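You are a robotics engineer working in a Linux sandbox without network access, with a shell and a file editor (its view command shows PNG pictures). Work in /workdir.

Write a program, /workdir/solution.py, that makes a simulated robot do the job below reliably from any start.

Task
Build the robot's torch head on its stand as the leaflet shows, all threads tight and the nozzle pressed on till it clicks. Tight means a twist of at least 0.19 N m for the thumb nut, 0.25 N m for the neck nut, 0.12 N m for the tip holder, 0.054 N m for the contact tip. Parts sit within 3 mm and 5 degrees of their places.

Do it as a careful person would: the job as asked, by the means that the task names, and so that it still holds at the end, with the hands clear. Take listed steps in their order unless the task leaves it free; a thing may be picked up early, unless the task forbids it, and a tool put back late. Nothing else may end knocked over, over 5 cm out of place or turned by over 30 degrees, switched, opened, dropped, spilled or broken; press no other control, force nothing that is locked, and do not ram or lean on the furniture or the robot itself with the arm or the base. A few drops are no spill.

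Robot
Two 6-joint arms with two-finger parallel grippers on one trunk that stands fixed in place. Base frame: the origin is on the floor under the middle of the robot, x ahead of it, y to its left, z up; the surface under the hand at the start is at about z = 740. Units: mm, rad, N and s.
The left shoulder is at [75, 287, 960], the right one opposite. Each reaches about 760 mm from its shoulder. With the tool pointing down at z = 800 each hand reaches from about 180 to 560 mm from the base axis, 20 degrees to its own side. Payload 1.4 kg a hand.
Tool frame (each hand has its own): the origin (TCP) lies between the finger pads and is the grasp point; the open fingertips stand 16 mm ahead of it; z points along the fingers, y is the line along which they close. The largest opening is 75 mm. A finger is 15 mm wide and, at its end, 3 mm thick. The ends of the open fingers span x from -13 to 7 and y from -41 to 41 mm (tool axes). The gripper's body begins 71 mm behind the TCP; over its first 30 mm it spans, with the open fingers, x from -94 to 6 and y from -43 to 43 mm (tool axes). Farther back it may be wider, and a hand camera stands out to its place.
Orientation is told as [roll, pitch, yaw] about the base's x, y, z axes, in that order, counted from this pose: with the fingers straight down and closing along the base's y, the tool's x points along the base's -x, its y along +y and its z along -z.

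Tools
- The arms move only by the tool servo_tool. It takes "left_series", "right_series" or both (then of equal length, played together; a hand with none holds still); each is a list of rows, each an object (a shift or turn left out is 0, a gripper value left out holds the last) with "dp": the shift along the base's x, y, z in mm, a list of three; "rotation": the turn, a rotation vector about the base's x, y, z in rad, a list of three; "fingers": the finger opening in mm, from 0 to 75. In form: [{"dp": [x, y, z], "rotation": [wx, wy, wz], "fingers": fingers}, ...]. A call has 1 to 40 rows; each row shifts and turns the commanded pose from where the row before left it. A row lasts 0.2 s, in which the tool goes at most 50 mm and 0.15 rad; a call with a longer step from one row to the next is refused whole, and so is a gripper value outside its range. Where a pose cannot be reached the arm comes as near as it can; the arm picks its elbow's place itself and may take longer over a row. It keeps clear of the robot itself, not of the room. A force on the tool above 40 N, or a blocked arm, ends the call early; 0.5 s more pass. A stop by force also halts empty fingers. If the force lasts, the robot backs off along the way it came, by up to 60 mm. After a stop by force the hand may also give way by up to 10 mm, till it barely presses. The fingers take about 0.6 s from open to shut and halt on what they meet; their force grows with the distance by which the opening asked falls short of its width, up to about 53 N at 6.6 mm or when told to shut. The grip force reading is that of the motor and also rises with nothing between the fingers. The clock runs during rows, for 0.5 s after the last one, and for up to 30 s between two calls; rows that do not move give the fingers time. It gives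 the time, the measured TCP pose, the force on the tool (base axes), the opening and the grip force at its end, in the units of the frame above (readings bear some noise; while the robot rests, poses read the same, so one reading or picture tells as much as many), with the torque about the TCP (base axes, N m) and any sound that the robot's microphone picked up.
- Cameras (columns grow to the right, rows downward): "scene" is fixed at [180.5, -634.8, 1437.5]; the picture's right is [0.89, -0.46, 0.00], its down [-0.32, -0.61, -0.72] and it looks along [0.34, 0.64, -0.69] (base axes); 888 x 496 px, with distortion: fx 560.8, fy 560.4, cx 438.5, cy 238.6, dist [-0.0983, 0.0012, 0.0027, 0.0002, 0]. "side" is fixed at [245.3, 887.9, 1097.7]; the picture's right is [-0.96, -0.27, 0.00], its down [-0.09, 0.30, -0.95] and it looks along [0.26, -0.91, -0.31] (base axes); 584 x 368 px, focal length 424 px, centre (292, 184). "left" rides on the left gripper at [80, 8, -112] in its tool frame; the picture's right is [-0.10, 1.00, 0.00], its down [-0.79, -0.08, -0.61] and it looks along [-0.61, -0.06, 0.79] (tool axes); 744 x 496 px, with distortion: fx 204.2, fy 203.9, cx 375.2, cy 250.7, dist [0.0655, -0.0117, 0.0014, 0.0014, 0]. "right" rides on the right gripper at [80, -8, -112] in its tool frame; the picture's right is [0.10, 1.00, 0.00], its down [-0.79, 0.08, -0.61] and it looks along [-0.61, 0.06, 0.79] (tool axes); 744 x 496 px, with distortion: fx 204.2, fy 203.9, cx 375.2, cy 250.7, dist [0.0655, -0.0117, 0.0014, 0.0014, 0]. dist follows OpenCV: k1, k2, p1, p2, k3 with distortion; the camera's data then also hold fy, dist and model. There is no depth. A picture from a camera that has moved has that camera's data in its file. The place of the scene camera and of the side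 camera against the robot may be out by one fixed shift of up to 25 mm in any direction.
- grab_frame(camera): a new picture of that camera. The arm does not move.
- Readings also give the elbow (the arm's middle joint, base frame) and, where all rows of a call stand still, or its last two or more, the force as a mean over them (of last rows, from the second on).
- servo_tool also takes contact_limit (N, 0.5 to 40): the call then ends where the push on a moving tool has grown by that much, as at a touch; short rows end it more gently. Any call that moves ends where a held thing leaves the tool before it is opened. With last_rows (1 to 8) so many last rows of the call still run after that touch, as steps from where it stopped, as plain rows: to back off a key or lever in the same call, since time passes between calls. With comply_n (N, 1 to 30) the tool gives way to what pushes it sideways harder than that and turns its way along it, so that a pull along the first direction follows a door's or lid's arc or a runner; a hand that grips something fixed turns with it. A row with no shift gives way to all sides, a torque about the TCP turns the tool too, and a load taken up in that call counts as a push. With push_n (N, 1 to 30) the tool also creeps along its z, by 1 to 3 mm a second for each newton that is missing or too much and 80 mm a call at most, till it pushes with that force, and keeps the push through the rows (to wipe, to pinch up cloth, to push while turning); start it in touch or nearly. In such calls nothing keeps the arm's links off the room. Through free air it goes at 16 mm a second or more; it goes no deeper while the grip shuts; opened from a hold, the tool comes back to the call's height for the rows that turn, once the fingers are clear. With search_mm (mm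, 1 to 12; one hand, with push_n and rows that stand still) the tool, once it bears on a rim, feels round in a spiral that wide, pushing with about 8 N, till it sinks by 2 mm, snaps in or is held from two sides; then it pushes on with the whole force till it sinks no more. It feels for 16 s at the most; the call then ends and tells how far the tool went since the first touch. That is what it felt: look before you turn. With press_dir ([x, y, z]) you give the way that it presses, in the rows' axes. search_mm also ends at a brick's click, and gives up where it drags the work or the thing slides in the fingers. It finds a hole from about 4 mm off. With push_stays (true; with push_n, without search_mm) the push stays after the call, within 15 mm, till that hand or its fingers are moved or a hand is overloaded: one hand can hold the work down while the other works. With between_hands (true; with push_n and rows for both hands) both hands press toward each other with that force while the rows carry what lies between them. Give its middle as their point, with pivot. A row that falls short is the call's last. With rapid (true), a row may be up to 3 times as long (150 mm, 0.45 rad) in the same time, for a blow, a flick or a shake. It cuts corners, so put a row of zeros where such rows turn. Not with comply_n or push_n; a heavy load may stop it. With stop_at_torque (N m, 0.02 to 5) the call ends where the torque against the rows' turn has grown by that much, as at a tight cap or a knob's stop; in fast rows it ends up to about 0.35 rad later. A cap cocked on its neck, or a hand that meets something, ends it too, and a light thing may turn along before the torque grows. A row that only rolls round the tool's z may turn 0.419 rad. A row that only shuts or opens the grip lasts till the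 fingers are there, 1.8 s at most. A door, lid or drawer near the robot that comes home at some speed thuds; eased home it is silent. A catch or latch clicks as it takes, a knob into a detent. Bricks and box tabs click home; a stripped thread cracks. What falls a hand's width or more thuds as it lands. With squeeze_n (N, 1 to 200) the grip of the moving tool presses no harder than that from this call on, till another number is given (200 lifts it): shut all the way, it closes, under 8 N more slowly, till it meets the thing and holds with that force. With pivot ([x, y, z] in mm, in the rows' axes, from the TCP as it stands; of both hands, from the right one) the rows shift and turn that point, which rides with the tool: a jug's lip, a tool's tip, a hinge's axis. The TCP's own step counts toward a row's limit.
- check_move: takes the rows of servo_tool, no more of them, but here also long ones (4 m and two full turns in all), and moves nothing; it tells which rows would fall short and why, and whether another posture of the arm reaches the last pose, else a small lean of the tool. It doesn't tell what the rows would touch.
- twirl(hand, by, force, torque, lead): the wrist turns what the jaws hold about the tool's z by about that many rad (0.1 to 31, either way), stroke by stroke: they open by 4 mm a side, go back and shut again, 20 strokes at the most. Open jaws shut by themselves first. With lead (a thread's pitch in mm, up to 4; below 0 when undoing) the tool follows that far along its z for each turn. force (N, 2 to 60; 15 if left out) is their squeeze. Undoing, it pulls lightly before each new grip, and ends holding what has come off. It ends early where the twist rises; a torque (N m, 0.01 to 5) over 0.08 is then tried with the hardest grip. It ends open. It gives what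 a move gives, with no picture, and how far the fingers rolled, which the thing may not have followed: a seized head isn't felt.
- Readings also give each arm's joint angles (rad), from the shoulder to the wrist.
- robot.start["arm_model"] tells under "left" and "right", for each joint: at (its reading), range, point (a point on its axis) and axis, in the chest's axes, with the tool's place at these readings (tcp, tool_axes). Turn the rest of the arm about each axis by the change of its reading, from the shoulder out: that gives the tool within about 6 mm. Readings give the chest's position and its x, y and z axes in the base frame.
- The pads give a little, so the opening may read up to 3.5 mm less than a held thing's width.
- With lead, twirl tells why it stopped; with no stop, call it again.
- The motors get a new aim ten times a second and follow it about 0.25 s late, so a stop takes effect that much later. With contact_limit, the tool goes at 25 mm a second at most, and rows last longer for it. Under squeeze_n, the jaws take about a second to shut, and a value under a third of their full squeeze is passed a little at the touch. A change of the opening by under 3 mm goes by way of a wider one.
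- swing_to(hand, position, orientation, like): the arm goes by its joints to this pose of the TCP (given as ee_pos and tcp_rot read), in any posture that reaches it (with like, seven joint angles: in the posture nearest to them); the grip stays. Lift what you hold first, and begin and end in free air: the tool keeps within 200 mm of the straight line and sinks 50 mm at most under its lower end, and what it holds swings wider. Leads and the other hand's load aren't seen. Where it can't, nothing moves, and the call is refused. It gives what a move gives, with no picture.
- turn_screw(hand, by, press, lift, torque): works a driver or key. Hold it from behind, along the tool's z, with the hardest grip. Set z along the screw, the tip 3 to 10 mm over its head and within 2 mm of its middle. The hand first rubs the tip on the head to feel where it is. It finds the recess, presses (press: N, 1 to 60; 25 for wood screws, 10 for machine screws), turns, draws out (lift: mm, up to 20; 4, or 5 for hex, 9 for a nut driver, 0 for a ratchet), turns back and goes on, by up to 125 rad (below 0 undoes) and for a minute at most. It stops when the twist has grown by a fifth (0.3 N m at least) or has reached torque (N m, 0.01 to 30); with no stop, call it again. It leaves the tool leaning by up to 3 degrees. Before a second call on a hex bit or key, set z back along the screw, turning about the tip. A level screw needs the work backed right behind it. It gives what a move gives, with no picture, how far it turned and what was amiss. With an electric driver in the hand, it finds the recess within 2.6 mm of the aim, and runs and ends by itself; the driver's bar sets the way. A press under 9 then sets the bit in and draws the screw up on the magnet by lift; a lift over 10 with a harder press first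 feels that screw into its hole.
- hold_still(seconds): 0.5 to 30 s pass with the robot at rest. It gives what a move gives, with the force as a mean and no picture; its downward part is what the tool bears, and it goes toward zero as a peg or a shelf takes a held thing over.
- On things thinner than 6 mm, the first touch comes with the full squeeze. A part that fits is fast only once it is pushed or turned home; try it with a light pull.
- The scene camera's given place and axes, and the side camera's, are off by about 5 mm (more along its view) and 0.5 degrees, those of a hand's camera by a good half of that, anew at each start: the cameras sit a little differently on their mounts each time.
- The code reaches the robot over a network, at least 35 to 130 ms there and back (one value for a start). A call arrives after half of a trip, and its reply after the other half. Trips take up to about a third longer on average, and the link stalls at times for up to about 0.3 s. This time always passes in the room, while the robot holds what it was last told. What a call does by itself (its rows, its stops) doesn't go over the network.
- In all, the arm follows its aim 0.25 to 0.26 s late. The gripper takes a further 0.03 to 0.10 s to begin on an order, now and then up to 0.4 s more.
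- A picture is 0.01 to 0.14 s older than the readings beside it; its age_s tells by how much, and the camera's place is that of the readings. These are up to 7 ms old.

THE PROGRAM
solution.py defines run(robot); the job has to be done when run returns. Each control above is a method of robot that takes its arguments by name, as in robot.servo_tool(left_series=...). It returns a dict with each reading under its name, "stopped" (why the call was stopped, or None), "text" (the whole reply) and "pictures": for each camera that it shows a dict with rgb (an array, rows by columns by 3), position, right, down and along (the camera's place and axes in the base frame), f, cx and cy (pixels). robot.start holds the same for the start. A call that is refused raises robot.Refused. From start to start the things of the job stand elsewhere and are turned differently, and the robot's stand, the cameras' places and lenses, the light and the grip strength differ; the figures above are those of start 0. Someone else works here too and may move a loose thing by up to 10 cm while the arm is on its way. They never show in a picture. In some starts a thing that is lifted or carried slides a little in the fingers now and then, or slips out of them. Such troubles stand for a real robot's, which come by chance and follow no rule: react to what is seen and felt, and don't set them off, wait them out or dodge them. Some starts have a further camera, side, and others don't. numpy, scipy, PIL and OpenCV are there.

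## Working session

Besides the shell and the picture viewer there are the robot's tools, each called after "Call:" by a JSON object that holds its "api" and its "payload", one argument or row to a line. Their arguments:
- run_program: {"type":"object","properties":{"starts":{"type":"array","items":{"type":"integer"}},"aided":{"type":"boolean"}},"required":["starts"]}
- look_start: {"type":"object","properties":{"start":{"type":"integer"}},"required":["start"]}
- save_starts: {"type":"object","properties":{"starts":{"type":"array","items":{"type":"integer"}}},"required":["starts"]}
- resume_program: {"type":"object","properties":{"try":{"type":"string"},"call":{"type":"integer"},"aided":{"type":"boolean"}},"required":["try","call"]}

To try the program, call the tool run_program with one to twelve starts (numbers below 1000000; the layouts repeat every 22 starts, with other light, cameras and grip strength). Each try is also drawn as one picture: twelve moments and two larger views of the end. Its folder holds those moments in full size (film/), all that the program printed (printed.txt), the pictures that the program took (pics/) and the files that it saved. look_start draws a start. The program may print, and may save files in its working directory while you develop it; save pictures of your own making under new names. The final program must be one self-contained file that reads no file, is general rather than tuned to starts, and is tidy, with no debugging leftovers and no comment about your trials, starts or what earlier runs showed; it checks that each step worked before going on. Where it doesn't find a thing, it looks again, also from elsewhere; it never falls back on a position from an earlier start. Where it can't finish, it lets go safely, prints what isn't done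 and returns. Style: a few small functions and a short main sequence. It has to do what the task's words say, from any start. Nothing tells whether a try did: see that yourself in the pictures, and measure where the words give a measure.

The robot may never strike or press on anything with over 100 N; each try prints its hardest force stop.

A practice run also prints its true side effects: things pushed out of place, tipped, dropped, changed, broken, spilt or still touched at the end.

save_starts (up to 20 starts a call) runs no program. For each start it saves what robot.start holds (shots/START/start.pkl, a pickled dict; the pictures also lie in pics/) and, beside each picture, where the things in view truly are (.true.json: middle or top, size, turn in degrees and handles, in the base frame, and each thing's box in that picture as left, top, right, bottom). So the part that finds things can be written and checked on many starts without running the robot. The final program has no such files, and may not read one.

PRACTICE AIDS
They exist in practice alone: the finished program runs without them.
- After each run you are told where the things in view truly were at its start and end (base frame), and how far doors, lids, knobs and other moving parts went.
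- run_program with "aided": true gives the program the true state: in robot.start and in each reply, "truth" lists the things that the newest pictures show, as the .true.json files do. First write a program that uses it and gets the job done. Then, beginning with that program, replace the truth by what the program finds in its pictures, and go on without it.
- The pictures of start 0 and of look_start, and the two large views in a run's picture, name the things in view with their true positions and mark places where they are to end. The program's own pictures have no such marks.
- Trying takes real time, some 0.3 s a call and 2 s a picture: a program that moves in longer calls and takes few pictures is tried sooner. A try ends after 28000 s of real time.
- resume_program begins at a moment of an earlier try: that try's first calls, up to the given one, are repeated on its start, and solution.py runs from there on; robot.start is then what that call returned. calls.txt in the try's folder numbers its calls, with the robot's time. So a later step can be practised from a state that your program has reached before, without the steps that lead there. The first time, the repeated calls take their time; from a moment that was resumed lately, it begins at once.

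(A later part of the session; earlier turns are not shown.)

```bash
cd /workdir && ls && wc -l src/*.py && cat ed.py mk.sh && cat src/a_geom.py src/b_arm.py
```

```text
M_005_start0.pkl
M_005_start2.pkl
T_005_start0.pkl
T_005_start2.pkl
X_005_start0.pkl
__pycache__
ba.py
cal.py
dims.py
dry.py
ed.py
exp.py
exp2.py
exp_drag.py
exp_guard.py
exp_survey.py
fitk.py
kin.py
lab.py
lg.sh
lib0.py
mask_left.png
mask_right.png
mk.sh
mkstate.py
o1.txt
o2.txt
off.py
pics
plot.py
prof.py
rect.py
runs
sfm.py
shots
show.py
solution.py
src
src_old1
src_old2
src_old3
start0
t1.py
t10.py
t11.py
t12.py
t13.py
t2.py
t20.py
t21.py
t22.py
t23.py
t24.py
t25.py
t3.py
t30.py
t31.py
t32.py
t33.py
t34.py
t35.py
t36.py
t37.py
t38.py
t39.py
t4.py
t40.py
t41.py
t42.py
t5.py
t6.py
t7.py
t8.py
t9.py
top.txt
v
vis.py
  143 src/a_geom.py
  201 src/b_arm.py
  158 src/c_bench.py
  179 src/d_shape.py
   35 src/dev.py
  104 src/e_parts.py
  100 src/f_find.py
  116 src/g_plan.py
  174 src/h_cell.py
  389 src/i_handle.py
  139 src/j_main.py
 1738 total
def sub(f,a,b):
    p='/workdir/src/'+f; s=open(p).read(); assert s.count(a)==1,(f,s.count(a),a[:60]); open(p,'w').write(s.replace(a,b))
def fn(f,name,new,indent=''):
    """replace a whole def"""
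    import re
    p='/workdir/src/'+f; s=open(p).read(); m=re.search(r'^%sdef %s\(.*?(?=^\n*%s(?:def|class|@|#)|^\n+[A-Za-z#@]|\Z)'%(indent,name,indent),s,re.S|re.M); assert m,name
    open(p,'w').write(s[:m.start()]+new.strip('\n')+'\n'*bool(new)+s[m.end():])
#!/bin/bash
cd /workdir; cat src/[a-y]_*.py src/dev.py lab.py ${1:-exp.py} > solution.py; python3 -m py_compile solution.py
"""Builds the robot torch head on its stand, in the order of the leaflet.

Lengths are mm and angles rad. A pose is a pair (position, rotation matrix) in the bench's frame.
"""
import functools
import itertools
from dataclasses import dataclass

import cv2
import numpy as np
from scipy import ndimage
from scipy.spatial import ConvexHull
from scipy.spatial.distance import cdist
from scipy.spatial.transform import Rotation

TABLE = 740.0
UP = np.array([0.0, 0.0, 1.0])
DOWN = np.diag([-1.0, 1.0, -1.0])
norm = np.linalg.norm


class Trouble(Exception):
    """A step that did not work out."""


# ---------------------------------------------------------------- geometry

def turn(vector):
    return cv2.Rodrigues(np.asarray(vector, float))[0]


def turn_between(a, b):
    """The rotation vector that takes the axes a to the axes b."""
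    m = b @ a.T
    sine = np.array([m[2, 1] - m[1, 2], m[0, 2] - m[2, 0], m[1, 0] - m[0, 1]]) / 2
    size = np.sqrt(sine @ sine) + 1e-12
    return sine * (np.arctan2(size, (m.trace() - 1) / 2) / size)


def tool_axes(yaw, pitch):
    """Fingers that close along a level line and lean from straight down toward the heading yaw."""
    return turn([0, 0, yaw]) @ turn([0, -pitch, 0]) @ DOWN


def gap(a, b):
    """The shift and the turn from pose a to pose b, as six numbers."""
    return np.r_[b[0] - a[0], turn_between(a[1], b[1])]


def moved(pose, step):
    return pose[0] + step[:3], turn(step[3:]) @ pose[1]


def shifted(pose, shift):
    return pose[0] + shift, pose[1]


def lifted(pose, by):
    return shifted(pose, UP * by)


def attach(pose, inner):
    return pose[0] + pose[1] @ inner[0], pose[1] @ inner[1]


def local(pose, points):
    """The x, the y and the z of points in the pose's own axes."""
    at, axes = (part.astype(points.dtype) for part in pose)
    return (axes.T @ points.reshape(-1, 3).T - (at @ axes)[:, None]).reshape(3, *points.shape[:-1])


def inverse(pose):
    return -pose[1].T @ pose[0], pose[1].T


def line(a, b, mm, rad):
    """Poses from a (left out) to b, at most so far apart."""
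    step = gap(a, b)
    n = int(max(norm(step[:3]) / mm, norm(step[3:]) / rad)) + 1
    return [moved(a, step * (i + 1) / n) for i in range(n)]


def tilted(pose):
    return pose[1][2, 2] < 0.95


def wrapped(angle, period=2 * np.pi):
    return (angle + period / 2) % period - period / 2


def derivative(function, x, step=1e-4):
    """The value of a function of a vector, and its Jacobian."""
    value = function(x)
    return value, np.stack([(function(x + step * e) - value) / step for e in np.eye(len(x))], -1)


# ---------------------------------------------------------------- pictures

class View:
    """A picture with the pose of its camera."""

    def __init__(self, picture):
        self.raw, self.gain = np.asarray(picture["rgb"], np.uint8), np.ones(3, np.float32)
        axes = np.array([picture["right"], picture["down"], picture["along"]], float).T
        self.pose = np.array(picture["position"], float), Rotation.from_matrix(axes).as_matrix()
        self.focal = float(picture["f"]), float(picture.get("fy", picture["f"]))
        self.centre = float(picture["cx"]), float(picture["cy"])
        self.dist = [float(term) for term in picture.get("dist", [0] * 5)]
        self.hands = []

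    @property
    def rgb(self):
        return self.raw * self.gain

    def project(self, points):
        x, y, depth = local(self.pose, points)
        x, y = (side / np.maximum(depth, 1) for side in (x, y))
        r2 = x * x + y * y
        k1, k2, p1, p2, _ = self.dist
        gain = 1 + r2 * (k1 + r2 * k2) + 2 * (p1 * y + p2 * x)
        column = np.where((r2 < 4.2) & (depth > 1), (x * gain + p2 * r2) * self.focal[0] + self.centre[0], -1e4)
        return np.stack([column, (y * gain + p1 * r2) * self.focal[1] + self.centre[1]], -1)

    def sight(self, points):
        """Directions to points in the camera's axes, at unit depth."""
        q = (points - self.pose[0]) @ self.pose[1]
        return q / q[..., 2:]


def sample(image, pixels, outside=0):
    """The image's values at pixels of any shape."""
    flat = pixels.reshape(-1, 2).astype(np.float32)
    padded = np.vstack([flat, np.zeros((1024 - len(flat) % 1024, 2), np.float32)]).reshape(-1, 1024, 2)
    values = cv2.remap(image, padded, None, cv2.INTER_LINEAR, borderValue=(outside,) * 4)
    return values.reshape(-1, *image.shape[2:])[:len(flat)].reshape(pixels.shape[:-1] + image.shape[2:])


def blur(image, sigma):
    return cv2.GaussianBlur(image, (0, 0), sigma)


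def disc(radius):
    return cv2.getStructuringElement(cv2.MORPH_ELLIPSE, (2 * radius + 1,) * 2)


# ---------------------------------------------------------------- the arms

# An arm's errors: joint zeros, camera shift and turn, base shift and tilt, sag of joints 2 to 5 per N m.
USUAL_ERRORS = np.radians(np.r_[0, 0.7, [0] * 14, -0.9, 0.015, 0.01, 0.56, 0.76])
ERROR_SPREAD = np.r_[0.03, 0.012, 0.015, 0.05, 0.025, 0.04, [2.8] * 3, [0.004] * 3, [2.5] * 3, 0.004, 0.008,
                     0.0003, 0.0007, 0.002, 0.003]
SHOULDER, WRIST = np.array([20, 0, 40.9]), np.array([-44, 0, -166.3])
LINKS = np.array([264.0, 252.24, 74.0])
LINK_WEIGHTS = np.array([14.4, 9.6, 4.6, 3.9, 6.9])
STICKING = np.radians([0.03, 0.15, 0.03, 0.42, 0.35, 0.5])
WRIST_PACE = 0.065      # per row; a faster wrist trails behind the other joints
FULL_OPEN = 75.0


class Chain:
    """An arm's kinematics, as its motors read them and as they truly are.

    Its angles are the bearing, the three bends in the arm's plane, the wrist's swing out of it, and the roll.
    """

    def __init__(self, model, chest):
        joints = [0, 1, 3, 4, 5, 6]
        self.base = np.array(model["point"][0]) + chest
        q = self.solve((np.array(model["tcp"]) + chest, np.transpose(model["tool_axes"])))
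        signs = np.sign(np.sum(np.array(model["axis"])[joints] * self.forward(q)[2], axis=1))
        self.range = np.sort((np.array(model["range"]).T - model["at"])[:, joints] * signs + q, axis=0)

    def forward(self, q):
        """The tool's pose; the places of shoulder, elbow, forearm's end and wrist; the joints' axes."""
        slopes, swung = np.cumsum(q[1:4]), turn(UP * q[0])
        places = self.base + np.cumsum([SHOULDER, *(LINKS * [np.sin(slopes), 0 * slopes, np.cos(slopes)]).T], 0) @ swung.T
        bent = swung @ turn([0, slopes[2] - np.pi, 0])
        axes = bent @ turn([q[4], 0, 0]) @ turn(UP * q[5]) @ DOWN
        return (places[3] - axes @ WRIST, axes), places, np.array([UP, *[swung[:, 1]] * 3, bent[:, 0], -axes[:, 2]])

    def solve(self, pose):
        """The angles that reach the pose, or None."""
        wrist = pose[0] + pose[1] @ WRIST - self.base
        bearing = np.arctan2(wrist[1], wrist[0])
        m = turn(-UP * bearing) @ pose[1] @ DOWN
        slope = np.arctan2(m[0, 2], m[2, 2]) + np.pi
        out = np.hypot(*wrist[:2]) - SHOULDER[0] - LINKS[2] * np.sin(slope)
        up = wrist[2] - SHOULDER[2] - LINKS[2] * np.cos(slope)
        cosine = (out ** 2 + up ** 2 - LINKS[:2] @ LINKS[:2]) / (2 * LINKS[0] * LINKS[1])
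        if abs(cosine) > 1.0005:
            return None
        elbow = np.arccos(np.clip(cosine, -1, 1))
        lean = np.arctan2(out, up) - np.arctan2(LINKS[1] * np.sin(elbow), LINKS[0] + LINKS[1] * np.cos(elbow))
        return np.array([bearing, lean, elbow, slope - lean - elbow, -np.arcsin(m[1, 2]), np.arctan2(m[1, 0], m[1, 1])])

    def bending(self, q, errors):
        """By how much the joints truly stand off their readings."""
        tool, places, axes = self.forward(q)
        masses = np.vstack([(places[:3] + places[1:]) / 2, tool[0] + [[-44, 0, -130], [-40, 0, -90]] @ tool[1].T])
        levers = np.array([LINK_WEIGHTS[i:] @ (masses[i:] - places[i]) for i in range(4)]) / 1000
        return errors[:6] + np.r_[0, errors[17:] * (levers[:, 0] * axes[1:5, 1] - levers[:, 1] * axes[1:5, 0]), 0]

    def true_pose(self, q, errors):
        return displaced(self.forward(q + self.bending(q, errors))[0], np.r_[errors[12:17], 0], self.base)

    def true_solve(self, pose, errors):
        q = self.solve(displaced(shifted(pose, -errors[12:15]), np.r_[0, 0, 0, -errors[15:17], 0], self.base))
        return None if q is None else q - self.bending(q - errors[:6], errors)


class Arm:
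    """One arm, told and asked in true poses."""

    def __init__(self, robot, side):
        self.robot, self.side, self.sign = robot, side, 1 if side == "left" else -1
        self.chain = Chain(robot.start["arm_model"][side], np.array(robot.start["chest position"]))
        self.errors, self.offset, self.clicks = USUAL_ERRORS, np.zeros(6), 0
        self.mount = self.holds = self.held = None
        self.note(robot.start)
        self.command = self.read_pose

    def note(self, reply):
        self.reply = reply
        self.read_pose = self.read("ee_pos"), Rotation.from_euler("xyz", self.read("tcp_rot")).as_matrix() @ DOWN
        self.q = self.chain.solve(self.read_pose)

    def read(self, name):
        return np.array(self.reply[f"{self.side}_{name}"], float)

    @property
    def pose(self):
        return self.pose_at(self.q)

    @property
    def opening(self):
        return float(self.read("opening"))

    def pose_at(self, q):
        return moved(self.chain.true_pose(q, self.errors), self.offset)

    @property
    def foot(self):
        """Where the foot of the held part is."""
        return attach(self.pose, self.held)[0]

    def bearing(self, point):
        return np.arctan2(point[1] - self.chain.base[1], point[0] - self.chain.base[0])

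    def outward(self, point):
        return turn(UP * self.bearing(point))[:, 0]

    def load(self, pose):
        """What the hand holds, as a list of things, with the tool at this pose."""
        return [] if self.holds is None else [(self.holds.shape, attach(pose, self.held))]

    def reach(self, pose, margin=1.0):
        """The angles that reach the pose at ease, or None."""
        q = self.chain.true_solve(moved(pose, -self.offset), self.errors)
        spare = margin * np.array([0.1, 0.1, 0.2, 0.07, 0.1, 0.08])
        if q is not None and q[2] > 0.25 * margin and np.all((self.chain.range[0] + spare < q) & (q < self.chain.range[1] - spare)):
            return q

    def camera_pose(self, tool, errors):
        return attach(tool, (self.mount[0] + errors[6:9], turn(errors[9:12]) @ self.mount[1]))

    def trust(self, view):
        """Takes the view's pose as the truth about the hand."""
        tool = attach(view.pose, inverse(self.camera_pose(standing(0, 0, 0), self.errors)))
        self.offset = gap(self.chain.true_pose(self.q, self.errors), tool)

    def send(self, aims, wait=0, fingers=None, **options):
        """Leads the command through these joint angles, then rests for some rows; tells why it stopped, if it did."""
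        rows = []
        for q in aims:
            for pose in line(self.command, self.chain.forward(q)[0], 45, 0.14):
                step = gap(self.command, pose)
                rows.append({"dp": step[:3].round(1).tolist(), "rotation": step[3:].round(3).tolist()})
                self.command = moved(self.command, np.r_[rows[-1]["dp"], rows[-1]["rotation"]])
        rows += [{"dp": [0, 0, 0]} for _ in range(wait)]
        if fingers is not None:
            rows[0]["fingers"] = float(fingers)
        for first in range(0, len(rows), 40):
            self.note(self.robot.servo_tool(**{f"{self.side}_series": rows[first:first + 40]}, **options))
            text = self.reply["text"]
            stopped = self.reply["stopped"] or "out of reach" in text and "out of reach"
            self.clicks += any(row.startswith("heard") and ("snap" in row or "click" in row) for row in text.split("\n"))
            if stopped:
                self.command = self.read_pose
            if self.holds and (self.opening < self.holds.width - 4 or "left the tool" in text):
                lost, self.holds = self.holds, None
                raise Trouble(f"the {lost.name} has left the fingers")
            if stopped:
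                return stopped

    def grip(self, opening, squeeze=200):
        self.send([], 1, fingers=min(opening, FULL_OPEN), squeeze_n=squeeze)

    def follow(self, poses, wait=3, **options):
        """Goes through true poses, ahead of each joint by what its friction holds back."""
        aims, q = [], self.q
        for pose in poses:
            last, q = q, self.reach(pose, 0)
            if q is None:
                raise Trouble(f"the {self.side} arm does not reach {pose[0].round()}")
            rows = int(abs(q[3] - last[3]) / WRIST_PACE) + 1
            aims += list(np.linspace(last, q, rows + 1)[1:] + STICKING * np.clip((q - last) / 0.002, -1, 1))
        return self.send(aims, wait, **options)

    def go(self, pose, mm=12, rad=0.1, **options):
        return self.follow(line(self.pose, pose, mm, rad), **options)

    def nudge(self, shift, drop):
        """Goes on downward, and shifts the tool a little by the two joints that stick least."""
        slope = derivative(lambda q: self.chain.forward(q)[0][0], self.q)[1]
        bend = np.linalg.solve(slope[:2, [0, 2]], shift)
        q = self.chain.solve(lifted(self.command, -drop - slope[2, 2] * bend[1]))
        if q is None:
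            raise Trouble(f"the {self.side} arm is at the end of its reach")
        q[[0, 2]] += bend
        return self.send([q], 1)

    def relax(self):
        """Stops pressing on what the hand has met."""
        self.send([self.q], 2)

    def settle(self, goal, within=1.0, tries=3):
        """Brings the free hand to the pose, and learns from each miss where its command stands."""
        for attempt in range(tries):
            miss = gap(self.pose, goal)
            if norm(miss[:3]) < within and norm(miss[3:]) < 0.025:
                return
            if attempt and norm(miss[:3]) < 25:
                self.command = moved(self.command, -0.4 * miss)
            self.go(goal)

    def look(self):
        """A picture from the hand, placed by the kinematics."""
        view = View(self.robot.grab_frame(camera=self.side)["pictures"][self.side])
        if self.mount is None:
            self.mount = attach(inverse(self.read_pose), view.pose)
        view.arm, view.q = self, self.chain.solve(attach(view.pose, inverse(self.mount)))
        view.pose = self.camera_pose(self.pose_at(view.q), self.errors)
        balance(view)
        return view
```

```bash
cd /workdir && cat src/c_bench.py src/d_shape.py
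```

```text
# ---------------------------------------------------------------- the bench as a measuring surface

BENCH_COLOUR = np.array([80.0, 96.0, 72.0])
CELL = 1.25
GRID = np.stack([*np.meshgrid(np.arange(170, 900, CELL), np.arange(-720, 820, CELL), indexing="ij")], -1)
GRID = np.concatenate([GRID, np.full_like(GRID[..., :1], TABLE)], -1).astype(np.float32)


def greenness(rgb):
    logs = np.log(rgb + 4)
    return logs[..., 1] - (logs[..., 0] + logs[..., 2]) / 2


def balance(view):
    """Scales the picture's colours so that the bench has its usual one, and marks the bench's pixels."""
    soft = blur(view.rgb, 1.0)
    green = (greenness(soft) > 0.12) & (soft[..., 1] > 25) & (soft[..., 1] > soft[..., 0])
    if green.sum() > 2000:
        view.gain = (BENCH_COLOUR / np.median(soft[green][::7], axis=0)).astype(np.float32)
    soft = blur(view.rgb, 0.6)
    view.bench = np.uint8((greenness(soft) > 0.115) & (soft[..., 1] > 1.07 * soft[..., 0]) & (soft[..., 1] > 14))


def texture(view):
    """The bench's grain as seen from straight above: grid window, grain and its weight."""
    height = view.pose[0][2] - TABLE
    reach = min(2.8 * height + 30, 680)
    low = np.maximum((view.pose[0][:2] - reach - GRID[0, 0, :2]) / CELL, 0).astype(int)
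    high = np.maximum((view.pose[0][:2] + reach - GRID[0, 0, :2]) / CELL, low + 16).astype(int)
    window = np.s_[low[0]:high[0], low[1]:high[1]]
    coarse = GRID[window][::8, ::8]
    shown = np.argwhere((sample(view.bench, view.project(coarse)) > 0) & (norm(coarse - view.pose[0], axis=-1) < reach))
    if len(shown):
        low, high = low + 8 * shown.min(0), low + 8 * shown.max(0) + 16
        window = np.s_[low[0]:high[0], low[1]:high[1]]
    pixels, distance = view.project(GRID[window]), np.sqrt((local(view.pose, GRID[window]) ** 2).sum(0))
    clear = cv2.erode(view.bench, disc(3)).astype(np.float32)
    seen = ((sample(clear, pixels) > 0.99) & (distance < reach)).astype(np.float32)
    light = sample(np.log(view.raw @ view.gain + 10), pixels) * seen
    fine, coarse = (blur(light, s) / (blur(seen, s) + 1e-4) for s in (0.8, 5))
    weight = seen * blur(seen, 3) ** 2 * np.minimum(1, 5e4 * height / distance ** 3 * 1.5)
    return window, (fine - coarse) * seen, weight.astype(np.float32)


def specks(view):
    """Features of the grain: where they seem to lie, their lines of sight, and their descriptors."""
    window, grain, weight = texture(view)
    image = np.clip(128 + 1100 * grain, 0, 255).astype(np.uint8)
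    keys, codes = cv2.SIFT_create(1200, contrastThreshold=0.02).detectAndCompute(
        image, cv2.erode((weight > 0).astype(np.uint8), disc(3)))
    points = np.tile(GRID[window][0, 0].astype(float), (len(keys), 1))
    points[:, :2] += CELL * (np.reshape([key.pt[::-1] for key in keys], (-1, 2)) - 0.25)
    return points, view.sight(points), codes


def common_specks(a, b):
    """The lines of sight, in each of two pictures, to the features that both show."""
    pairs = np.zeros((0, 2), int)
    if min(len(a[0]), len(b[0])) > 20:
        near = (cdist(a[0], b[0]) < 110).astype(np.uint8)
        best = [m[0] for m in cv2.BFMatcher().knnMatch(a[2], b[2], 2, mask=near)
                if len(m) == 2 and m[0].distance < 0.78 * m[1].distance]
        if len(best) >= 14:
            pairs = np.array([(m.queryIdx, m.trainIdx) for m in best])
            good = cv2.findHomography(a[0][pairs[:, 0], :2], b[0][pairs[:, 1], :2], cv2.RANSAC, 1.5)[1].ravel() > 0
            pairs = pairs[good & (good.sum() >= 14)]
    pairs = pairs[::len(pairs) // 80 + 1]
    return a[1][pairs[:, 0]], b[1][pairs[:, 1]]


def disagreement(poses, sights):
    """How far, in pixels, two cameras disagree about points on the bench."""
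    rays = [sight @ axes.T for (_, axes), sight in zip(poses, sights)]
    points = sum(at + ray * (TABLE - at[2]) / ray[:, 2:] for (at, _), ray in zip(poses, rays)) / 2
    seen = [(points - at) @ axes for at, axes in poses]
    return 204 * np.hstack([(q / q[:, 2:] - sight)[:, :2] for q, sight in zip(seen, sights)])


def calibrate(arms, views):
    """Finds the true pose of each view and the errors of each arm from the grain that the views share."""
    features = [specks(view) for view in views]
    ties = [(i, j, common_specks(features[i], features[j])) for i in range(len(views)) for j in range(i)]
    ties = [tie for tie in ties if len(tie[2][0])]
    count, size = 6 * len(views), len(ERROR_SPREAD)
    play = np.array([0.5, 0.5, 0.4, 0.0015, 0.0015, 0.002])
    for tolerance in (40, 20, 8, 3, 1.5, 0.8, 0.6, 0.6):
        normal, pull = np.zeros((count + 2 * size,) * 2), np.zeros(count + 2 * size)

        def add(index, miss, slope):
            normal[np.ix_(index, index)] += slope.T @ slope
            pull[index] -= slope.T @ miss

        for i, j, sights in ties:
            miss, slope = derivative(lambda x: disagreement(
                [moved(views[i].pose, x[:6]), moved(views[j].pose, x[6:])], sights), np.zeros(12), 1e-6)
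            weight = 2 / np.hypot(1, norm(miss, axis=1, keepdims=True) / tolerance)
            add(np.r_[6 * i:6 * i + 6, 6 * j:6 * j + 6], (miss * weight).ravel(),
                (slope * weight[..., None]).reshape(-1, 12))
        for k, arm in enumerate(arms):
            index = count + k * size + np.arange(size)
            add(index, (arm.errors - USUAL_ERRORS) / ERROR_SPREAD, np.diag(1 / ERROR_SPREAD))
            for i, view in enumerate(views):
                if view.arm is arm:
                    miss, slope = derivative(lambda e: gap(view.pose, arm.camera_pose(
                        arm.chain.true_pose(view.q, e), e)) / play, arm.errors, 1e-6)
                    add(np.r_[6 * i:6 * i + 6, index], miss, np.hstack([-np.diag(1 / play), slope]))
        step = np.linalg.solve(normal, pull)
        for view, change in zip(views, step[:count].reshape(-1, 6)):
            view.pose = moved(view.pose, change)
        for arm, change in zip(arms, step[count:].reshape(2, -1)):
            arm.errors = arm.errors + change
    tied = {i for tie in ties for i in tie[:2]}
    return [view for i, view in enumerate(views) if i in tied]


class Bench:
    """A map of the bench's grain, by which a picture tells exactly where its camera was."""

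    def __init__(self, views):
        self.total, self.weight = (np.zeros(GRID.shape[:2], np.float32) for _ in range(2))
        for view in views:
            self.add(view)

    def add(self, view):
        window, grain, weight = texture(view)
        self.total[window] += grain * weight
        self.weight[window] += weight

    def place(self, view):
        """Corrects the view's pose; tells how well the grain then agrees (0 to 1)."""
        window, grain, weight = texture(view)
        known = self.total[window] / (self.weight[window] + 0.02)
        weight = weight * self.weight[window] / (self.weight[window] + 0.1)
        cells = np.argwhere(weight > 0.03)
        if len(cells) < 1500:
            return 0.0
        cells = cells[::len(cells) // 40000 + 1]
        guess, origin = view.pose, GRID[window][0, 0, :2]
        sights, weight = view.sight(GRID[window][tuple(cells.T)]), weight[tuple(cells.T)]
        stiffness = np.diag(1 / np.array([1.5, 1.5, 0.8, 0.004, 0.004, 0.004]) ** 2)
        for sigma in (2.5, 2.5, 1.2, 1.2, 0.5, 0.5, 0.5):
            seen, model = blur(grain, sigma)[tuple(cells.T)], blur(known, sigma)
            rays = sights @ view.pose[1].T
            rays *= (TABLE - view.pose[0][2]) / rays[:, 2:]
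            value, gx, gy = sample(np.dstack([model, *np.gradient(model, CELL)]),
                                   ((view.pose[0][:2] + rays[:, :2] - origin) / CELL)[:, ::-1]).T
            along = np.c_[gx, gy, -(gx * rays[:, 0] + gy * rays[:, 1]) / rays[:, 2]]
            slope, miss = np.hstack([along, np.cross(rays, along)]), seen - value
            noise = 1.5 * np.median(np.abs(miss)) + 1e-6
            trust = weight / (1 + (miss / (3 * noise)) ** 2) / (12 * noise ** 2)
            view.pose = moved(view.pose, np.linalg.solve(
                (slope.T * trust) @ slope + stiffness, slope.T @ (trust * miss) - stiffness @ gap(guess, view.pose)))
        agreement = (trust * seen) @ value / np.sqrt((trust @ seen ** 2) * (trust @ value ** 2) + 1e-12)
        if agreement < 0.3:
            view.pose = guess
        return agreement


# ---------------------------------------------------------------- shapes, and fitting them to pictures

class Solid:
    """An upright solid: a profile of (radius, height) swept round a rectangle of half sizes core."""

    def __init__(self, profile, core=(0, 0), at=(0, 0), bore=0.0):
        self.radii, self.heights = np.array(profile, float).T
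        self.core, self.at, self.bore = np.array(core, float), np.array(at, float), bore
        self.extent = norm(self.core + np.abs(self.at)) + self.radii.max(), self.heights[-1]
        rims = [*profile, (bore, self.heights[-1])] if bore else profile
        self.rims = np.vstack([self.rim(*rim) for rim in rims])

    def rim(self, radius, height):
        """Points and tangents round the solid."""
        angles = (np.arange(80) + 0.5) * np.pi / 40
        ring = np.c_[np.cos(angles), np.sin(angles)]
        loop = radius * ring + self.core * np.sign(ring) + self.at
        loop = np.vstack([loop, loop[:1]])
        length = np.r_[0, np.cumsum(norm(np.diff(loop, axis=0), axis=1))]
        along = np.arange(0.3, length[-1] - 0.3, max(1.2, length[-1] / 150))
        here, ahead = (np.c_[np.interp(s, length, loop[:, 0]), np.interp(s, length, loop[:, 1]), 0 * s + height]
                       for s in (along, along + 0.1))
        return np.hstack([here, (ahead - here) * 10])

    def edges(self, eye):
        """The rims and the sides' outlines from an eye."""
        z = np.arange(self.heights[0] + 0.9, self.heights[-1] - 0.5, 1.2)
        radius = np.interp(z, self.heights, self.radii)
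        slope = np.clip((np.interp(z + 0.01, self.heights, self.radii) - radius) / 0.01, -1, 1)
        found = [self.rims]
        for corner in np.unique(self.core * [[1, 1], [1, -1], [-1, 1], [-1, -1]] + 0.0, axis=0) + self.at:
            away = eye[:2] - corner
            cosine = (radius + slope * (eye[2] - z)) / norm(away)
            for side in (1, -1):
                angle = np.arctan2(away[1], away[0]) + side * np.arccos(np.clip(cosine, -1, 1))
                ring = np.c_[np.cos(angle), np.sin(angle)]
                edge = np.c_[corner + radius[:, None] * ring, z, slope[:, None] * ring, 0 * z + 1]
                found.append(edge[np.abs(cosine) < 1])
        return np.vstack(found)

    def distance(self, x, y, z):
        """Roughly how far points lie outside the solid (below zero within it)."""
        if self.at.any() or self.core.any():
            x, y = (np.maximum(np.abs(side - at) - core, 0) for side, at, core in zip((x, y), self.at, self.core))
        radius = self.radii[0] if self.radii[0] == self.radii[-1] else np.interp(z, self.heights, self.radii)
        side, end = np.sqrt(x * x + y * y) - radius, np.maximum(self.heights[0] - z, z - self.heights[-1])
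        return np.where((side > 0) & (end > 0), np.sqrt(side * side + end * end), np.maximum(side, end))


class Wedge:
    """The convex solid round some upright rectangles, each given as (z, x from, x to, y from, y to)."""

    def __init__(self, *levels):
        corners = np.array([(x, y, z) for z, *sides in levels for x in sides[:2] for y in sides[2:]])
        self.planes = np.unique(ConvexHull(corners).equations.round(6), axis=0)
        self.extent = norm(corners[:, :2], axis=1).max(), corners[:, 2].max()

    def distance(self, x, y, z):
        return functools.reduce(np.maximum, (a * x + b * y + c * z + d for a, b, c, d in self.planes.tolist()))


@functools.lru_cache
def hand_shape(opening):
    fingers = [Wedge((17, -6, 7, side * opening / 2, side * (opening / 2 + 4)),
                     (-72, -72, 7, side * opening / 2, side * (opening / 2 + 38))) for side in (1, -1)]
    return [*fingers, Wedge((-68, -95, 7, -46, 46), (-105, -95, 7, -46, 46)), tube(30, -260, -100, at=(-44, 0))]


def distance_to(shape, pose, points):
    own = local(pose, points)
    return functools.reduce(np.minimum, (solid.distance(*own) for solid in shape))


def standing(x, y, z, yaw=0.0):
    return np.array([x, y, z], float), turn([0, 0, yaw])


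def heading(pose):
    return np.arctan2(pose[1][1, 0] - pose[1][0, 1], pose[1][0, 0] + pose[1][1, 1])


def visible_edges(things, view, others=(), within=None):
    """Points on the things' edges that the view shows, and the normals of these edges in the picture.

    A thing is a pair (shape, pose); others only hide, and within is a ball (middle, radius) to keep to.
    """
    edges = np.vstack([solid.edges((view.pose[0] - at) @ axes).reshape(-1, 2, 3) @ axes.T + [at, 0 * at]
                       for shape, (at, axes) in things for solid in shape])
    if within is not None:
        edges = edges[norm(edges[:, 0] - within[0], axis=1) < within[1]]
    pixels = view.project(edges[:, 0])
    along = view.project(edges[:, 0] + 0.1 * edges[:, 1]) - pixels
    seen = np.all((pixels > 4) & (pixels < np.subtract(view.raw.shape[1::-1], 5)), axis=1) & (norm(along, axis=1) > 1e-3)
    points, along = edges[seen, 0], along[seen]
    rays = view.pose[0] - points
    steps = np.minimum(np.r_[0, np.geomspace(0.8, 200, 36)] / norm(rays, axis=1, keepdims=True), 0.8)
    rays = points[:, None] + steps[..., None] * rays[:, None]
    for thing in [*things, *others, *view.hands]:
        if distance_to(*thing, rays[::15, ::2]).min(initial=99) < 15:
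            seen = distance_to(*thing, rays).min(1) > -0.3
            points, along, rays = points[seen], along[seen], rays[seen]
    return points, along[:, ::-1] * [1, -1] / norm(along, axis=1, keepdims=True)


@functools.lru_cache(maxsize=5)
def slopes(view):
    """The products of the picture's slopes along columns and rows, with hue counting more than brightness."""
    tone = cv2.transform(blur(np.sqrt(view.rgb + 2), 0.7), 2.5 * np.eye(3) - 0.5)
    gx, gy = (cv2.Sobel(tone, -1, *way, ksize=1, scale=0.5) for way in ((1, 0), (0, 1)))
    return cv2.merge([cv2.transform(product, np.ones((1, 3))) for product in (gx * gx, 2 * gx * gy, gy * gy)])


def contrast(view, pixels, normals):
    """How sharply the colour changes at these pixels along these normals."""
    xx, xy, yy = np.moveaxis(sample(slopes(view), pixels), -1, 0)
    nx, ny = normals[..., 0], normals[..., 1]
    return np.sqrt(np.maximum(xx * nx * nx + xy * nx * ny + yy * ny * ny, 0))


def displaced(pose, step, about):
    """The pose after a step that turns about another point."""
    axes = turn(step[3:])
    return about + step[:3] + axes @ (pose[0] - about), axes @ pose[1]


def edge_scores(things, views, steps, **seeing):
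    """For each small step of the things, the share of their edges that the views bear out."""
    total, count = np.zeros(len(steps)), 0
    for view in views:
        points, normals = visible_edges(things, view, **seeing)
        points, normals = points[::len(points) // 250 + 1], normals[::len(points) // 250 + 1]
        ways = np.r_[np.eye(3)[:, None] + 0 * points, np.cross(np.eye(3)[:, None], points - things[0][1][0])]
        tried = points + np.tensordot(steps, ways, 1)
        strength = contrast(view, view.project(tried.astype(np.float32)), normals.astype(np.float32))
        total, count = total + (strength / (strength + 0.8)).sum(1), count + len(points)
    return total / max(count, 1)


def fit(things, views, spread, **seeing):
    """The step, about the first thing's origin, after which the things' edges match the views best, and its score.

    The columns of spread are the steps (shift and turn) by which the things are likely to be off.
    """
    ways, origin = spread.shape[1], things[0][1][0]
    tries = np.random.default_rng(0).normal(size=(min(5 ** (ways + 1), 1500), ways))
    scores = edge_scores(things, views, tries @ spread.T, **seeing)
    x = tries[np.argmax(scores - 0.004 * (tries ** 2).sum(1))]
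    offsets = np.arange(-3.5, 3.6, 0.25)
    for width in (1.2, 0.8, 0.6):
        now = [(shape, displaced(pose, spread @ x, origin)) for shape, pose in things]
        rows, strengths = [], []
        for view in views:
            points, normals = visible_edges(now, view, **seeing)
            pixels, slope = derivative(lambda d: view.project(
                points + spread[:3] @ d + np.cross(spread[3:] @ d, points - now[0][1][0])), np.zeros(ways))
            rows.append(np.einsum("ni,nij->nj", normals, slope))
            strengths.append(contrast(view, pixels[:, None] + offsets[:, None] * normals[:, None], normals[:, None]))
        rows, strengths, step = np.vstack(rows), np.vstack(strengths) ** 2, np.zeros(ways)
        for _ in range(12):
            weights = strengths * np.exp(-0.5 * ((offsets - (rows @ step)[:, None]) / width) ** 2)
            total = weights.sum(1) + 1e-9
            trust = total / (total + 2.5 * width) / 1.5
            pull = rows.T @ (trust * (weights @ offsets) / total) - x
            step = np.linalg.solve((rows.T * trust) @ rows + np.eye(ways), pull)
        x = x + step
    now = [(shape, displaced(pose, spread @ x, origin)) for shape, pose in things]
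    return spread @ x, edge_scores(now, views, np.zeros((1, 6)), **seeing)[0]


def fitted(shape, pose, views, spread, **seeing):
    step, score = fit([(shape, pose)], views, spread, **seeing)
    return moved(pose, step), score


def leeway(*sizes):
    """A spread for fit: so far along x, y, z and about them."""
    return np.diag(np.r_[sizes, [0] * (6 - len(sizes))])[:, np.flatnonzero(sizes)]
```

```bash
cd /workdir && cat src/e_parts.py src/f_find.py
```

```text
# ---------------------------------------------------------------- the parts

def tube(radius, low, high, **more):
    return Solid([(radius, low), (radius, high)], **more)


def hole(radius, height, **more):
    return tube(radius, height - 0.01, height, **more)


@dataclass(eq=False)
class Part:
    """A thing on the bench. Heights on the stand and in the rack are those of its foot over the bench."""
    name: str
    colours: str
    shape: list
    low: float = 0          # the fingertips' height over its foot
    width: float = 0        # between the fingers
    entry: float = 0        # where it first meets what is built
    seat: float = 0         # where it ends
    free: float = 0         # how far over the seat its thread or its catch takes
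    lead: float = 0         # the thread's pitch
    tight: float = 0        # the twist that the thread needs, in N m
    stud: float = 0         # its place along the stand
    slot: tuple = ()        # its place along the rack and its height there
    period: float = 0       # the turn after which it looks the same; 0 if it is round
    pose: tuple = None
    done: bool = False

    @property
    def radius(self):
        return max(solid.extent[0] for solid in self.shape)

    @property
    def height(self):
        return max(solid.extent[1] for solid in self.shape)

    @property
    def top(self):
        return shape_balls(*self.thing)[:, 2].max()

    @property
    def squeeze(self):
        """The grip at which the fingers slip at about twice the twist that is needed."""
        return 4200 * self.tight / self.width

    @property
    def thing(self):
        return self.shape, self.pose

    def at(self, height, x=0, pose=None):
        """The point at this height of the part's own."""
        return attach(pose or self.pose, standing(x, 0, height))[0]

    def rests(self):
        """The poses, with its middle over the origin, in which a round part can lie on its side."""
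        outline = np.vstack([np.c_[side * (solid.radii + solid.core[0]), solid.heights]
                             for solid in self.shape for side in (1, -1)])
        hull, middle = ConvexHull(outline), np.array([0, self.height / 2])
        for (a, b), (ny, nz, depth) in zip(outline[hull.simplices], hull.equations):
            share = (middle - a) @ (b - a) / norm(b - a) ** 2
            if self.period < np.pi and ny < -0.5 and -0.15 < share < 1.15:
                axes = turn([np.arctan2(-ny, -nz), 0, 0])
                yield np.array([0, -axes[1, 2] * self.height / 2, -depth]), axes


def kit():
    """The leaflet, the stand, the rack, and the parts in the leaflet's order."""
    studs = [(50, 0), (-50, 0)]
    return [
        Part("leaflet", "white", [Wedge((0, -4, 200, -215, 215), (270, 130, 160, -215, 215))]),
        Part("stand", "brown black white red pink",
             [tube(3, 0, 9.7, core=(87, 42)), tube(23.8, 9.7, 27.7, core=(42, 0)),
              *(tube(3.6, 27.7, 61.5, at=stud) for stud in studs)], period=np.pi),
        Part("rack", "brown black brass", [tube(0.5, 0, 41.5, core=(83.7, 19.5))], period=np.pi),
        Part("insulating plate", "brown pink",
             [tube(24, 0, 10, core=(42, 0)), hole(7.7, 10), *(hole(4.2, 10, at=stud) for stud in studs)],
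             low=2.5, width=48, entry=61.5, seat=27.7, period=np.pi),
        Part("torch body", "white brass black",
             [tube(24, 0, 7.7, core=(42, 0)), tube(20, 7.7, 39.7), tube(14, 39.7, 51.7),
              hole(0.4, 51.7, core=(6.7, 6.7)), *(hole(4.2, 7.7, at=stud) for stud in studs)],
             low=18, width=40, entry=61.5, seat=37.7, period=np.pi),
        *(Part("thumb nut", "black", [tube(7.5, 0, 8), tube(11.8, 8, 17.5, bore=4.25)],
               low=6, width=23.6, entry=61.5, seat=45.2, free=7.6, lead=1.25, tight=0.19, stud=x) for x, _ in studs),
        Part("rubber boot", "black", [tube(25.3, 0, 29.7, bore=20.7)], low=12, width=50.6, entry=77.4, seat=45.7),
        Part("torch neck", "white brass",
             [tube(0.4, 0, 18, core=(6.3, 6.3)), tube(12, 18, 21.5), tube(8.75, 21.5, 63), tube(6.5, 63, 77),
              tube(4.75, 77, 88, bore=3)], low=36, width=17.5, entry=89.4, seat=72, slot=(60, 24), period=np.pi / 2),
        Part("neck nut", "red", [tube(18.7, 0, 18.4, bore=9.2)],
             low=4, width=37.4, entry=120, seat=79.6, free=5.7, lead=1.5, tight=0.25),
        Part("wire liner", "brass", [tube(2, 0, 38), tube(4.3, 38, 48)],
             low=40, width=8.3, entry=160, seat=122, slot=(0, 4)),
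        Part("insulator sleeve", "white", [tube(14.4, 0, 2.7), tube(11.6, 2.7, 13.7, bore=7.2)],
             low=5.5, width=23.2, entry=149.5, seat=135.8),
        Part("tip holder", "brass", [tube(8.2, 0, 23.8), tube(5, 23.8, 35.6, bore=3)],
             low=8, width=16.4, entry=170, seat=149.7, free=4, lead=1.0, tight=0.12),
        Part("gas diffuser", "pink", [tube(9.9, 0, 11.3, bore=5.7)], low=3, width=19.8, entry=185.3, seat=173.3),
        Part("contact tip", "brown", [tube(2.7, 0, 7), Solid([(4.75, 7), (4.75, 24), (2.5, 31)])],
             low=11, width=9.5, entry=185.3, seat=178.4, free=3.8, lead=1.0, tight=0.054, slot=(-55, 35)),
        Part("gas nozzle", "brown", [Solid([(14.2, 0), (14.2, 47), (9.6, 73.8)], bore=7.7)],
             low=28, width=28.4, entry=184.8, seat=140, free=7),
    ]


# ---------------------------------------------------------------- finding things

# Mean and spread of log(red/green), log(blue/green) and log(green), with the bench at its usual colour.
COLOURS = {"bench": [(-0.18, -0.28, 4.55), (0.05, 0.06, 0.3)], "black": [(-0.03, -0.12, 3.2), (0.1, 0.12, 0.7)],
           "white": [(0.0, -0.14, 4.9), (0.07, 0.12, 0.4)], "red": [(1.05, -0.27, 3.8), (0.3, 0.17, 0.7)],
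           "pink": [(0.3, -0.17, 4.6), (0.14, 0.1, 0.4)], "brass": [(0.2, -1.1, 4.2), (0.12, 0.35, 0.6)],
           "brown": [(0.48, -0.65, 4.1), (0.15, 0.25, 0.7)]}
LEVELS = (4, 9, 16, 27, 42, 66)
SITES = GRID[16:-60:2, 100:-100:2]


def unobstructed(view, pixels):
    """Whether these pixels lie in the picture and beside the hand that carries the camera."""
    x, y = pixels[..., 0] - view.centre[0], pixels[..., 1] - view.centre[1]
    return (np.abs(x) < 362) & (np.abs(y) < 240) & ((np.abs(x) > 185) | (y < -42))


def colour_shares(view):
    """How likely each pixel is to show each of the colours."""
    red, green, blue = cv2.split(np.log(blur(view.rgb, 0.6) + 4))
    hues = red - green, blue - green, green
    likely = [(1 + sum(((hue - m) / s) ** 2 for hue, m, s in zip(hues, means, spreads)) / 6) ** -4.5 / float(np.prod(spreads))
              for means, spreads in COLOURS.values()]
    return cv2.merge(likely) / sum(likely)[..., None]


def colour_volume(views):
    """For each level and site, the share of the views that show each colour there."""
    volume = np.zeros((len(LEVELS), *SITES.shape[:2], len(COLOURS)), np.float32)
    volume[..., 0] = 1e-3
    for view in views:
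        shares = colour_shares(view)
        for layer, level in zip(volume, LEVELS):
            pixels = view.project(SITES + np.float32([0, 0, level]))
            seen = unobstructed(view, pixels)
            layer[seen] += sample(shares, pixels[seen]) * (200 / norm(SITES[seen] - view.pose[0], axis=1, keepdims=True)) ** 2
    volume /= volume.sum(-1, keepdims=True)
    return volume


def filtered(layer, kernel):
    return cv2.filter2D(layer, -1, kernel.astype(np.float32), borderType=cv2.BORDER_CONSTANT)


def likely_poses(part, rest, volume, free, count):
    """Poses for the part at this rest, best first: at the free sites where its colours fill its shape and the bench lies round it."""
    own = volume @ np.float32([name in part.colours for name in COLOURS])
    size = np.hypot(part.radius, part.height / 2) if tilted(rest) else part.radius
    half = int(size / (2 * CELL)) + 6
    offsets = np.moveaxis(np.mgrid[-half:half + 1, -half:half + 1, :1][..., 0], 0, -1) * 2 * CELL
    yaws = np.arange(0, 2 * np.pi, min(7 / size, 0.4)) if tilted(rest) else np.arange(0, part.period or 0.01, 0.1)
    scores = np.zeros((len(yaws), *free.shape), np.float32)
    for score, yaw in zip(scores, yaws):
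        away = np.array([distance_to(part.shape, attach(standing(0, 0, -z, yaw), rest), offsets) for z in LEVELS])
        inside, round_it = away < 0, (away[:2].min(0) > 4) & (away[:2].min(0) < 13) & (away.min(0) > 4)
        filled = sum(filtered(layer, kernel) for layer, kernel in zip(own, inside / inside.sum()) if kernel.any())
        score += free * filled * np.abs(filtered(volume[0, ..., 0], round_it / round_it.sum())) ** 1.5
    best = scores.max(0)
    peaks = sorted(np.argwhere((best == ndimage.maximum_filter(best, 13)) & (best > 0.12)), key=lambda at: -best[tuple(at)])
    return [attach(standing(*SITES[i, j], yaws[k]), rest) for i, j in peaks[:count]
            for k in np.flatnonzero(scores[:, i, j] >= best[i, j] * (0.8 if tilted(rest) else 1))]


def nearest_views(views, point, count):
    return sorted((view for view in views if unobstructed(view, view.project(point[None] + 15 * UP))[0]),
                  key=lambda view: norm(view.pose[0] - point))[:count]


def leaflet_pose(volume):
    """The middle of the front edge of the largest white sheet."""
    sheets = ndimage.label(volume[0, ..., list(COLOURS).index("white")] > 0.4)[0]
    sheet = sheets == np.bincount(sheets[(sheets > 0) & (np.abs(SITES[..., 1]) < 400)], minlength=1).argmax()
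    columns = np.flatnonzero(sheet.any(0))
    front = SITES[sheet.argmax(0)[columns], columns, :2]
    dx, dy, x, y = cv2.fitLine(front, cv2.DIST_L1, 0, 0.01, 0.01).ravel()
    middle = front[np.abs((front - [x, y]) @ [dy, -dx]) < 6][[0, -1]].mean(0)
    return standing(*middle, TABLE, -np.arctan(dx / dy))


def pose_leeway(part, pose, slack, lift=0.0):
    """A spread for a part that rests on something level."""
    swing = 0.9 / part.height if tilted(pose) else 0.012 * bool(part.period)
    return leeway(slack, slack, lift, 0, 0, slack * swing)


def confirm(part, guesses, views, others, enough):
    """Of these poses, corrected, the first whose edges show well enough in the pictures, else the best; or None."""
    best, least = None, 0.48
    for guess in guesses:
        if near := nearest_views(views, guess[0], 5):
            spread = pose_leeway(part, guess, 2.5, 1.5 * (guess[0][2] > TABLE + 25))
            pose, score = fitted(part.shape, guess, near, spread, others=others)
            say("confirm", part.name, pose[0], heading(pose), np.arccos(pose[1][2, 2].clip(-1, 1)), score)
            if score > least and norm(part.at(part.height / 2, pose=pose) - part.at(part.height / 2, pose=guess)) < 10:
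                best, least = pose, score
        if least > enough:
            break
    return best
```

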